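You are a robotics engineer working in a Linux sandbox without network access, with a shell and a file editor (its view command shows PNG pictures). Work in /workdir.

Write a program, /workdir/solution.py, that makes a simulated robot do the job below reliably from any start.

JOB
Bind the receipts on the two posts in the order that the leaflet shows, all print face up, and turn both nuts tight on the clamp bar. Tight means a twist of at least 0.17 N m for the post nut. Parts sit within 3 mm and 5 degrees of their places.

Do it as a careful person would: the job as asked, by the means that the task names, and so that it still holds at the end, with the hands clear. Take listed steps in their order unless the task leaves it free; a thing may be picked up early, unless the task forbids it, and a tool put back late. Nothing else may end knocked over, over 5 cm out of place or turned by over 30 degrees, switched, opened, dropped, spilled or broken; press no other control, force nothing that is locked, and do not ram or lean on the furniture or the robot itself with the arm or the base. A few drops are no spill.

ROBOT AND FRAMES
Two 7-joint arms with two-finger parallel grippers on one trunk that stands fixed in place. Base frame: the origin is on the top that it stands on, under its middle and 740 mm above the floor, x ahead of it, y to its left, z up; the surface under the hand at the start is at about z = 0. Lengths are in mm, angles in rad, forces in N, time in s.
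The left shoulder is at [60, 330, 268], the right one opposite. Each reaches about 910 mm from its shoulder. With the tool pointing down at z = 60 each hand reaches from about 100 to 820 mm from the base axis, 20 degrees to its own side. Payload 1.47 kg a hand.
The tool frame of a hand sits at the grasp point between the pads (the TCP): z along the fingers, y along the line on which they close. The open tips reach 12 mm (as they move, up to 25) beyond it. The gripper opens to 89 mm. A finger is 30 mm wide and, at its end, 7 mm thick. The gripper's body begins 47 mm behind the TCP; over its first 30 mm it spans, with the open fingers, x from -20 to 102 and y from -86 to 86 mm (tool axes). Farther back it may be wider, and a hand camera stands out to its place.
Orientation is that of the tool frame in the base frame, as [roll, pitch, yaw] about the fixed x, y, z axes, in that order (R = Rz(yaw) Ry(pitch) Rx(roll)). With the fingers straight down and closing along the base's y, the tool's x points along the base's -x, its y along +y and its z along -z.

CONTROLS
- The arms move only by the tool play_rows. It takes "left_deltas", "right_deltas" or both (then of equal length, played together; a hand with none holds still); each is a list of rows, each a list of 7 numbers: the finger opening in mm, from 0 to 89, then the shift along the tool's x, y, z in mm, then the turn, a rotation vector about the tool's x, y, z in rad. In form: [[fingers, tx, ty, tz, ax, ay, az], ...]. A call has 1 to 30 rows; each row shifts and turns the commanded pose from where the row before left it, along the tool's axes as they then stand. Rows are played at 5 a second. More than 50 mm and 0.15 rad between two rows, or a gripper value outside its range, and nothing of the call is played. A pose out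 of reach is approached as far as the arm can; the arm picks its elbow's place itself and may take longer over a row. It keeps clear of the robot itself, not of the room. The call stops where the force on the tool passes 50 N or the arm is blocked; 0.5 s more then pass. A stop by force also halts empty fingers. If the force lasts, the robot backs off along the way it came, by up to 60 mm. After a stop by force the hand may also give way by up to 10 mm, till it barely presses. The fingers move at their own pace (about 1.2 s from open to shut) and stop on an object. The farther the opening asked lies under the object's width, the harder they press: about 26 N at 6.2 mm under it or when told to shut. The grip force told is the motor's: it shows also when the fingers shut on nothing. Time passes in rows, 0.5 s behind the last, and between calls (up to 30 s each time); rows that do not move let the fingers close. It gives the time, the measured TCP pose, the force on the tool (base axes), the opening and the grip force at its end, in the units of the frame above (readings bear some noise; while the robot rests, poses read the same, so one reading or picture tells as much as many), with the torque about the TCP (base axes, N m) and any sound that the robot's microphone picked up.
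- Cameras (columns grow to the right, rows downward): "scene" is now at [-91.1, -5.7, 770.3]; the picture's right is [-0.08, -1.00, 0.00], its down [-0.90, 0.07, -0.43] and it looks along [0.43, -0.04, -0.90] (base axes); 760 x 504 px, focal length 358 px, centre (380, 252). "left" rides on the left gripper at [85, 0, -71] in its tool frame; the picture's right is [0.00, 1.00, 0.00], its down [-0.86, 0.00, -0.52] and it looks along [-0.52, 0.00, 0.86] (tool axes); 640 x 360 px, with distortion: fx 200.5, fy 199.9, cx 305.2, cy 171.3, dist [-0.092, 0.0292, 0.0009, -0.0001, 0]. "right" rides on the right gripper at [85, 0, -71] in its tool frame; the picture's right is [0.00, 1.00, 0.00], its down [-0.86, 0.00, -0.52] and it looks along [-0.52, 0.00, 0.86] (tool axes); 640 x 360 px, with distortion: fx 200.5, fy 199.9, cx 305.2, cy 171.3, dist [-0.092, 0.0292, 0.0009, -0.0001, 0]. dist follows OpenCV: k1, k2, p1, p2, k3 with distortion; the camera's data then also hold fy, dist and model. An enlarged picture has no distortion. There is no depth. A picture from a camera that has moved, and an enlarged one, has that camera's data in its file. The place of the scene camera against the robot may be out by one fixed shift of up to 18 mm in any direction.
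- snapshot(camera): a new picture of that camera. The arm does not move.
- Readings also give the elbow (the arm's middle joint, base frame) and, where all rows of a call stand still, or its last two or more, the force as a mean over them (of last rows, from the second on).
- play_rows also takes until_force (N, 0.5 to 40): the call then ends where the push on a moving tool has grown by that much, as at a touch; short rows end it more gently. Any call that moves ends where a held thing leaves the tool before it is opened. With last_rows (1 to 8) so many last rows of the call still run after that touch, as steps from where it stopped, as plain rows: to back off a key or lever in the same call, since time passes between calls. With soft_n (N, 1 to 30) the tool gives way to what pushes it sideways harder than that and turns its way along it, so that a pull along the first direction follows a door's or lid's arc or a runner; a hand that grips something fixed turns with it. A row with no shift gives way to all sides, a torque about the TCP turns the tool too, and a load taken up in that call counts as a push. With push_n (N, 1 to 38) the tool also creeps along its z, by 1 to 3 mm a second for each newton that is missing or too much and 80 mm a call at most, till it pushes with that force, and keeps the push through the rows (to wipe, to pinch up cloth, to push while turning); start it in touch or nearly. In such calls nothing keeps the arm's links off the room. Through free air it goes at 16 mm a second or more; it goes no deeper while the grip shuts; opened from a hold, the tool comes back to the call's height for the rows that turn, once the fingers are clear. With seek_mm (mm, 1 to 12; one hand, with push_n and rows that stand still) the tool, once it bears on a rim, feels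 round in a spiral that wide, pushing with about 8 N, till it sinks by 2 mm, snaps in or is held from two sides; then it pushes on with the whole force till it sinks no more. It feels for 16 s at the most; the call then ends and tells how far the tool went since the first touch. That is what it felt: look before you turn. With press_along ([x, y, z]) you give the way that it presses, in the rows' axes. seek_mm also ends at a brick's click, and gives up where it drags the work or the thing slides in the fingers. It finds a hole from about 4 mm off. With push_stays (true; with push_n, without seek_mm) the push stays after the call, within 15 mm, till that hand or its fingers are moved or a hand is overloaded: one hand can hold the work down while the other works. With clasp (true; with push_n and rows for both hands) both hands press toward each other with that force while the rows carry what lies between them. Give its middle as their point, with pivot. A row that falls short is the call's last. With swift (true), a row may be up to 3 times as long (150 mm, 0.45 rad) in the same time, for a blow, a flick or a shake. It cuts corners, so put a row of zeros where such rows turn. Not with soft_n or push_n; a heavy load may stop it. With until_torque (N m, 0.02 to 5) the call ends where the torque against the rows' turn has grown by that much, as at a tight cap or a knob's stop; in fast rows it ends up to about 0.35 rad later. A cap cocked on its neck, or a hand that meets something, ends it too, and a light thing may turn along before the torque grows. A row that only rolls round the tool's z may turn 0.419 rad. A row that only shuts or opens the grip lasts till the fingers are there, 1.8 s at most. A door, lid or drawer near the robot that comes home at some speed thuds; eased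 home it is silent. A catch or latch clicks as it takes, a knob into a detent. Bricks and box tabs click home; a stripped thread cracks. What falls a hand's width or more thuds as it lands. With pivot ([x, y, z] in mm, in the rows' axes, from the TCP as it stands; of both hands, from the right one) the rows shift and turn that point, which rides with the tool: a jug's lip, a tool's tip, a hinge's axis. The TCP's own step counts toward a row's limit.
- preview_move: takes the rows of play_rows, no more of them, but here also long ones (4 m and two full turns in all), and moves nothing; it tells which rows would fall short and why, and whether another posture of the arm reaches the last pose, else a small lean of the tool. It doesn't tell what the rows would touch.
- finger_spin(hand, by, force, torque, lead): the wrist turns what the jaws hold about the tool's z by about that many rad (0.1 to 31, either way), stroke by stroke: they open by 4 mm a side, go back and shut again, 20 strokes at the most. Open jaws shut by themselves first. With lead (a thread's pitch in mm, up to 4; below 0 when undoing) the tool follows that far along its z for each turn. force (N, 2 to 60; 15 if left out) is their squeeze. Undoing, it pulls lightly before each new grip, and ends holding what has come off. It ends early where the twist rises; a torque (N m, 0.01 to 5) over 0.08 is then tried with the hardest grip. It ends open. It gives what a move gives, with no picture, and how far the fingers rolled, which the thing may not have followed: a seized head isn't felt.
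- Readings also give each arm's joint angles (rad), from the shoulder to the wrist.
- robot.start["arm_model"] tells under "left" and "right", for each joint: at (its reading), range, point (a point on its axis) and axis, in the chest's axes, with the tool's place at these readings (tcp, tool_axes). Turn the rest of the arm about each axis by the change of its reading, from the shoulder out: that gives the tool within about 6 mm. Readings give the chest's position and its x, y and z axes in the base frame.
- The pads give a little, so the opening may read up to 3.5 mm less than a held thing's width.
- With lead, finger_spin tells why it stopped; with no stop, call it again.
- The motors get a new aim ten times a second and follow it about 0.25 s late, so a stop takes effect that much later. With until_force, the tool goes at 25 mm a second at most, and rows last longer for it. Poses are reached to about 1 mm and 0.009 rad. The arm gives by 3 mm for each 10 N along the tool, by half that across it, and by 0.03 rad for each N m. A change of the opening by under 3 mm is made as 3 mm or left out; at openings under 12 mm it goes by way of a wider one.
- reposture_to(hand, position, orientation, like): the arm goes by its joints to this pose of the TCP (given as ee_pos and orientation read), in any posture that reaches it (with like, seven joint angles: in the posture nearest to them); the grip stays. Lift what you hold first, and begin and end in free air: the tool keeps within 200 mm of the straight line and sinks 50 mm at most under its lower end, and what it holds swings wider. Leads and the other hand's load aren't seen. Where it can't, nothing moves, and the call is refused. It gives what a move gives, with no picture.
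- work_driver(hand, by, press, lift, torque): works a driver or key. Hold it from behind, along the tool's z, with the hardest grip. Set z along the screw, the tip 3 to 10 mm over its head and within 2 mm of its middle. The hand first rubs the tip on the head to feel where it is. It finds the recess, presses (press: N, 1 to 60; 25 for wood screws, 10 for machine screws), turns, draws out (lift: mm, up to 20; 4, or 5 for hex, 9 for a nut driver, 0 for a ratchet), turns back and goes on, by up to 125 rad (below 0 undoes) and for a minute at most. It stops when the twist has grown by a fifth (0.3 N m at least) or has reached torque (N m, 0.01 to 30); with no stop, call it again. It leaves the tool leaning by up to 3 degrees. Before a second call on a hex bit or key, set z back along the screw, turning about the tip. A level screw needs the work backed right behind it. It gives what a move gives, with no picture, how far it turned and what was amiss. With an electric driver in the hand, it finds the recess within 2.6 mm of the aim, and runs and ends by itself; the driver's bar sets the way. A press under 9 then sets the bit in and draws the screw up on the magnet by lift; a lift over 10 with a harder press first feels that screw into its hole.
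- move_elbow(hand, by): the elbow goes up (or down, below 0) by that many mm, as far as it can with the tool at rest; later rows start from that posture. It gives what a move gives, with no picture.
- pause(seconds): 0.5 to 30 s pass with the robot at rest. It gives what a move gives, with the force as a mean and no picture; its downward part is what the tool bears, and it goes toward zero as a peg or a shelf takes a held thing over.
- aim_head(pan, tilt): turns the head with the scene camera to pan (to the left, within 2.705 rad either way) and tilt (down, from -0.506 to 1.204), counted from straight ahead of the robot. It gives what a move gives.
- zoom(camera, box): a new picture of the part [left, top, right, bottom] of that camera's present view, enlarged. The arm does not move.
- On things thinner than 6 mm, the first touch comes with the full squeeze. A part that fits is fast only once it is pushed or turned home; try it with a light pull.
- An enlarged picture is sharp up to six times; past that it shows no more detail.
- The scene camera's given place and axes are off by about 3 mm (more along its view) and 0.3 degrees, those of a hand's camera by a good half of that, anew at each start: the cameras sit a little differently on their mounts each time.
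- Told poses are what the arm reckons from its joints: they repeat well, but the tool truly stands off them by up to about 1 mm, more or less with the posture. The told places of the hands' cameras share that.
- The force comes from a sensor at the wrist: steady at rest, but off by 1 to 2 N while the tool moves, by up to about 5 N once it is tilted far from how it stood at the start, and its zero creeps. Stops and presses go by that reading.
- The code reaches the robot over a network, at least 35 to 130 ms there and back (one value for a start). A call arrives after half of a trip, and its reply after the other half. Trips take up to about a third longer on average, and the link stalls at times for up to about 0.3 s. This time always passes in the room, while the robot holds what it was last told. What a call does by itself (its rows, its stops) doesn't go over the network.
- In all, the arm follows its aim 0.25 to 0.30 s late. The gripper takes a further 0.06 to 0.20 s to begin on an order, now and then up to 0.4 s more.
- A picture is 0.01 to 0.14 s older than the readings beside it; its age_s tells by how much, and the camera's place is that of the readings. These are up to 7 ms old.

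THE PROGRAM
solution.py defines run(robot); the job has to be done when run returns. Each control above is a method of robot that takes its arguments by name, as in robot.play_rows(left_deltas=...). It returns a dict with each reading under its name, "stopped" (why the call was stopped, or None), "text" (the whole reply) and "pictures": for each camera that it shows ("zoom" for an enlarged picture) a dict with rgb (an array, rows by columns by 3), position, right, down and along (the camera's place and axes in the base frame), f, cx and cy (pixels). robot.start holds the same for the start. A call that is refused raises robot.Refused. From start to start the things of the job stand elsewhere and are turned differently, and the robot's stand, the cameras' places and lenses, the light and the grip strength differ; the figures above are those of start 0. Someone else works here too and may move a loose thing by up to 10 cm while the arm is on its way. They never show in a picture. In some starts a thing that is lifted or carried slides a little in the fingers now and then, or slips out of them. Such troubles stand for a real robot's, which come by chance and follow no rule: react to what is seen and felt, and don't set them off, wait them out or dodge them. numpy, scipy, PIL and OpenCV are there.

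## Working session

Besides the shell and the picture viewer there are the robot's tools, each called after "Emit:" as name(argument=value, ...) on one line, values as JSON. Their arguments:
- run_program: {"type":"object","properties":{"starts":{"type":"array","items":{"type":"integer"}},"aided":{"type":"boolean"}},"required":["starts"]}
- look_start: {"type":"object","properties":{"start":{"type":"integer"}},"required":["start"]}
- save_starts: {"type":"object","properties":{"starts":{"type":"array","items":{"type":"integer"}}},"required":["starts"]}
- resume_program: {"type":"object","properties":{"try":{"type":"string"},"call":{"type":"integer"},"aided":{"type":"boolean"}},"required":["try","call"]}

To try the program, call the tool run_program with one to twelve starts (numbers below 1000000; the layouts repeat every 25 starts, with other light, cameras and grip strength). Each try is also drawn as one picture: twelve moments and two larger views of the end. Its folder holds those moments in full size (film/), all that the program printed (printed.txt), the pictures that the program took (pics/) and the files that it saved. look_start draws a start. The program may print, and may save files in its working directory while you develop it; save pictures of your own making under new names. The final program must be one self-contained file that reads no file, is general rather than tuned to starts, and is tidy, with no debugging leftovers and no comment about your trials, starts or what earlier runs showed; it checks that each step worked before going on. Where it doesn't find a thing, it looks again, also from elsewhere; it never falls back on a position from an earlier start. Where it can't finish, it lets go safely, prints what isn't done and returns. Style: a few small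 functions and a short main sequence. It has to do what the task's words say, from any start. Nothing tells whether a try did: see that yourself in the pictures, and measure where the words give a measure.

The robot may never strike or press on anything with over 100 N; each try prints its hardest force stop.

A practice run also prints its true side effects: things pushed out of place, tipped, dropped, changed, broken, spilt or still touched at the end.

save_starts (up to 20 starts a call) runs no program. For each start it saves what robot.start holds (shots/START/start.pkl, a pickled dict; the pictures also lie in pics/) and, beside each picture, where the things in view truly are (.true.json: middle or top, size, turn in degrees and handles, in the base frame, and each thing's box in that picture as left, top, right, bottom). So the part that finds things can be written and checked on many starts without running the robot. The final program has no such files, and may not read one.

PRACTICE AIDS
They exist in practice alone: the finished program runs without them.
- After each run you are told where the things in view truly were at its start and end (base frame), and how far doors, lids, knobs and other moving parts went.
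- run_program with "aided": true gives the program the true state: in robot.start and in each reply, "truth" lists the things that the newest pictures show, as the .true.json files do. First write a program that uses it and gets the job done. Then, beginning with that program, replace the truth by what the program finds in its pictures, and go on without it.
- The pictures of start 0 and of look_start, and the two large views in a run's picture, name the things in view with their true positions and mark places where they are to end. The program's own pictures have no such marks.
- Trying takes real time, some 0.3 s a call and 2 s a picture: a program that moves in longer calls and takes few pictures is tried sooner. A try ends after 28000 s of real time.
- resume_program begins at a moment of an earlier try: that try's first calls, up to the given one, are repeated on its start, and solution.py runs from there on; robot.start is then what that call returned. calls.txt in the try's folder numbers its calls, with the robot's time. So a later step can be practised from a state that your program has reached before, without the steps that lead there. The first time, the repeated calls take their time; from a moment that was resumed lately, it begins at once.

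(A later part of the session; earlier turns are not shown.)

View /workdir/view/a.png

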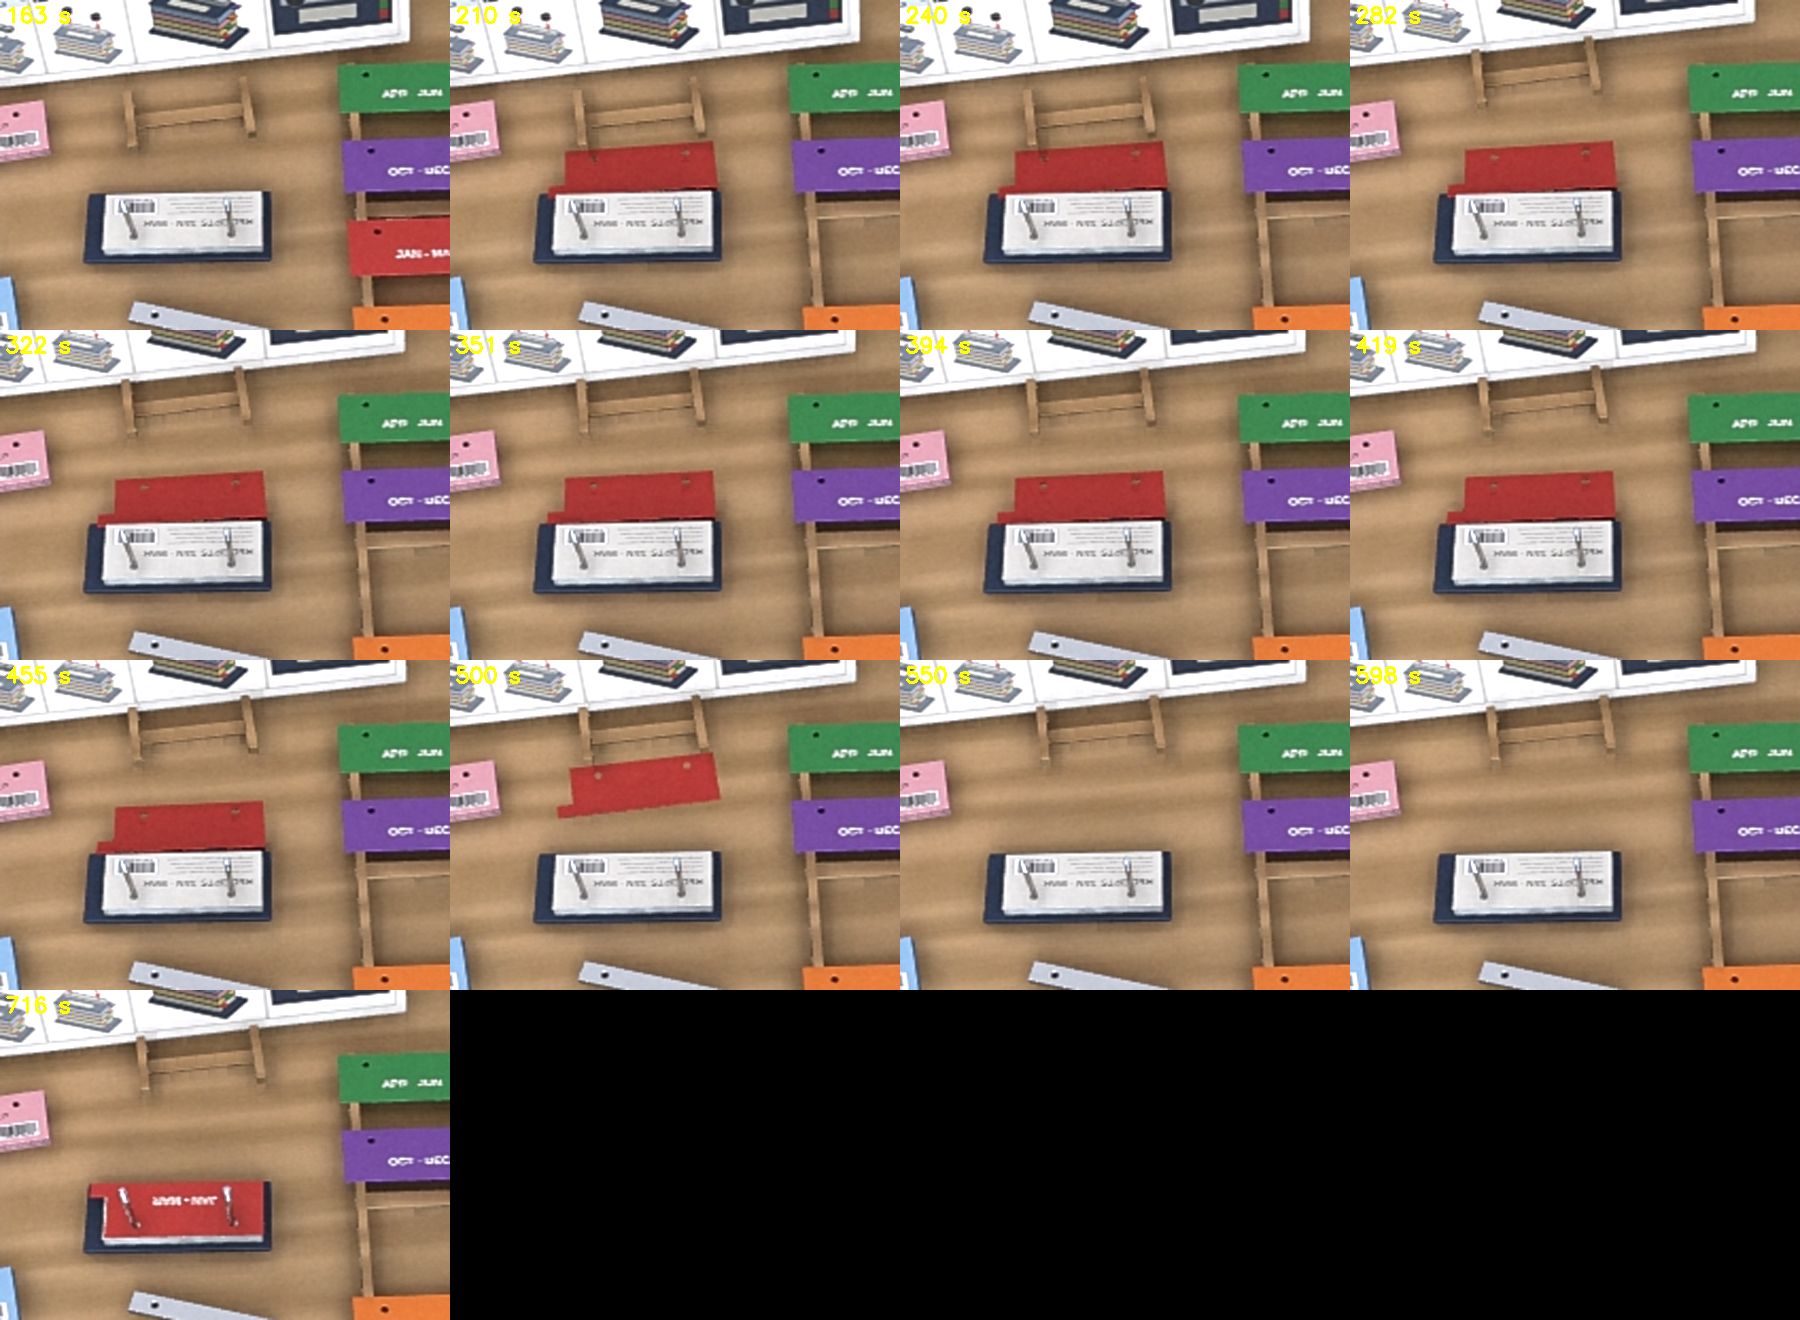

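View /workdir/view/b.png

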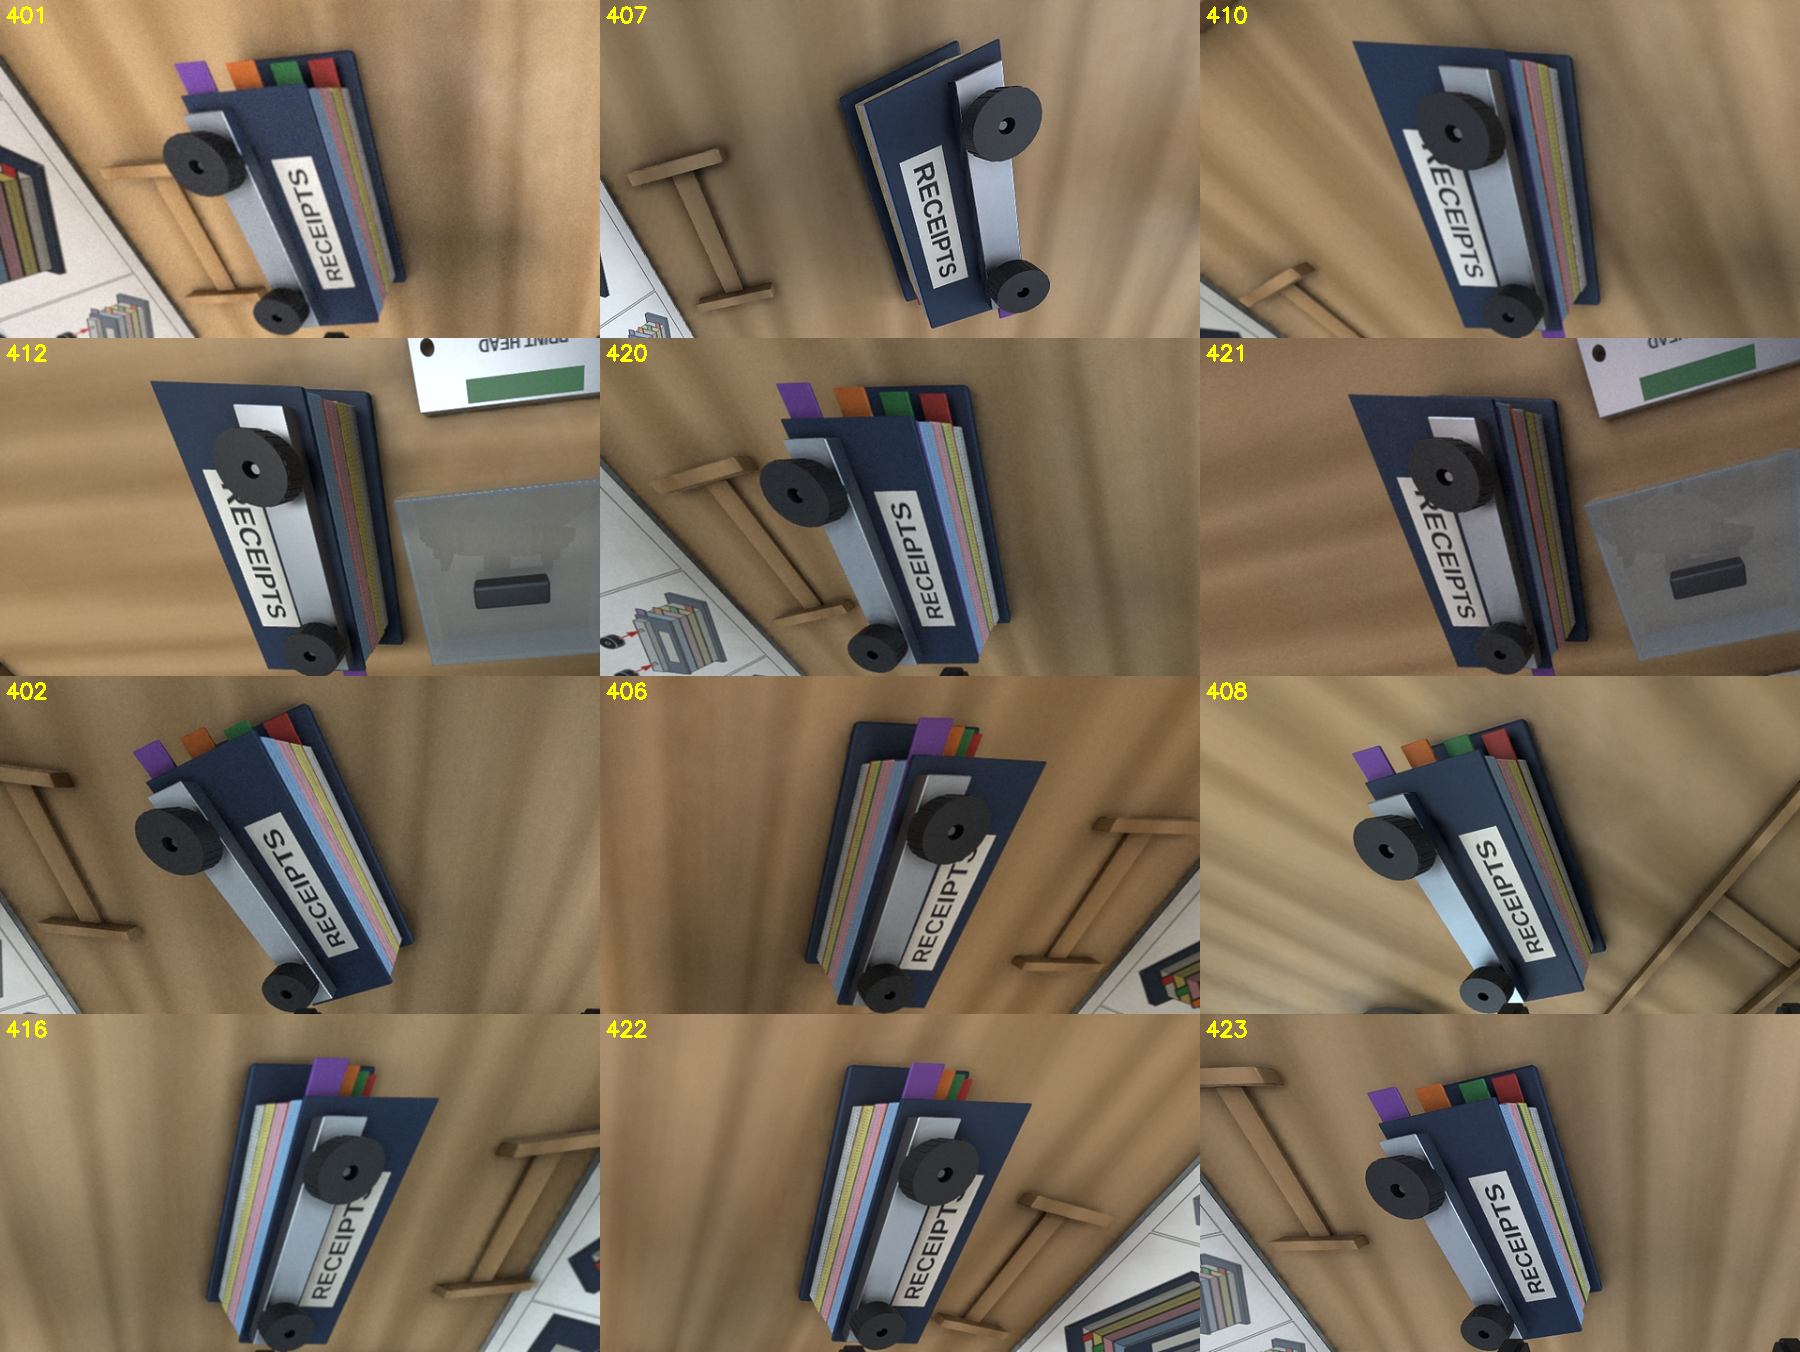

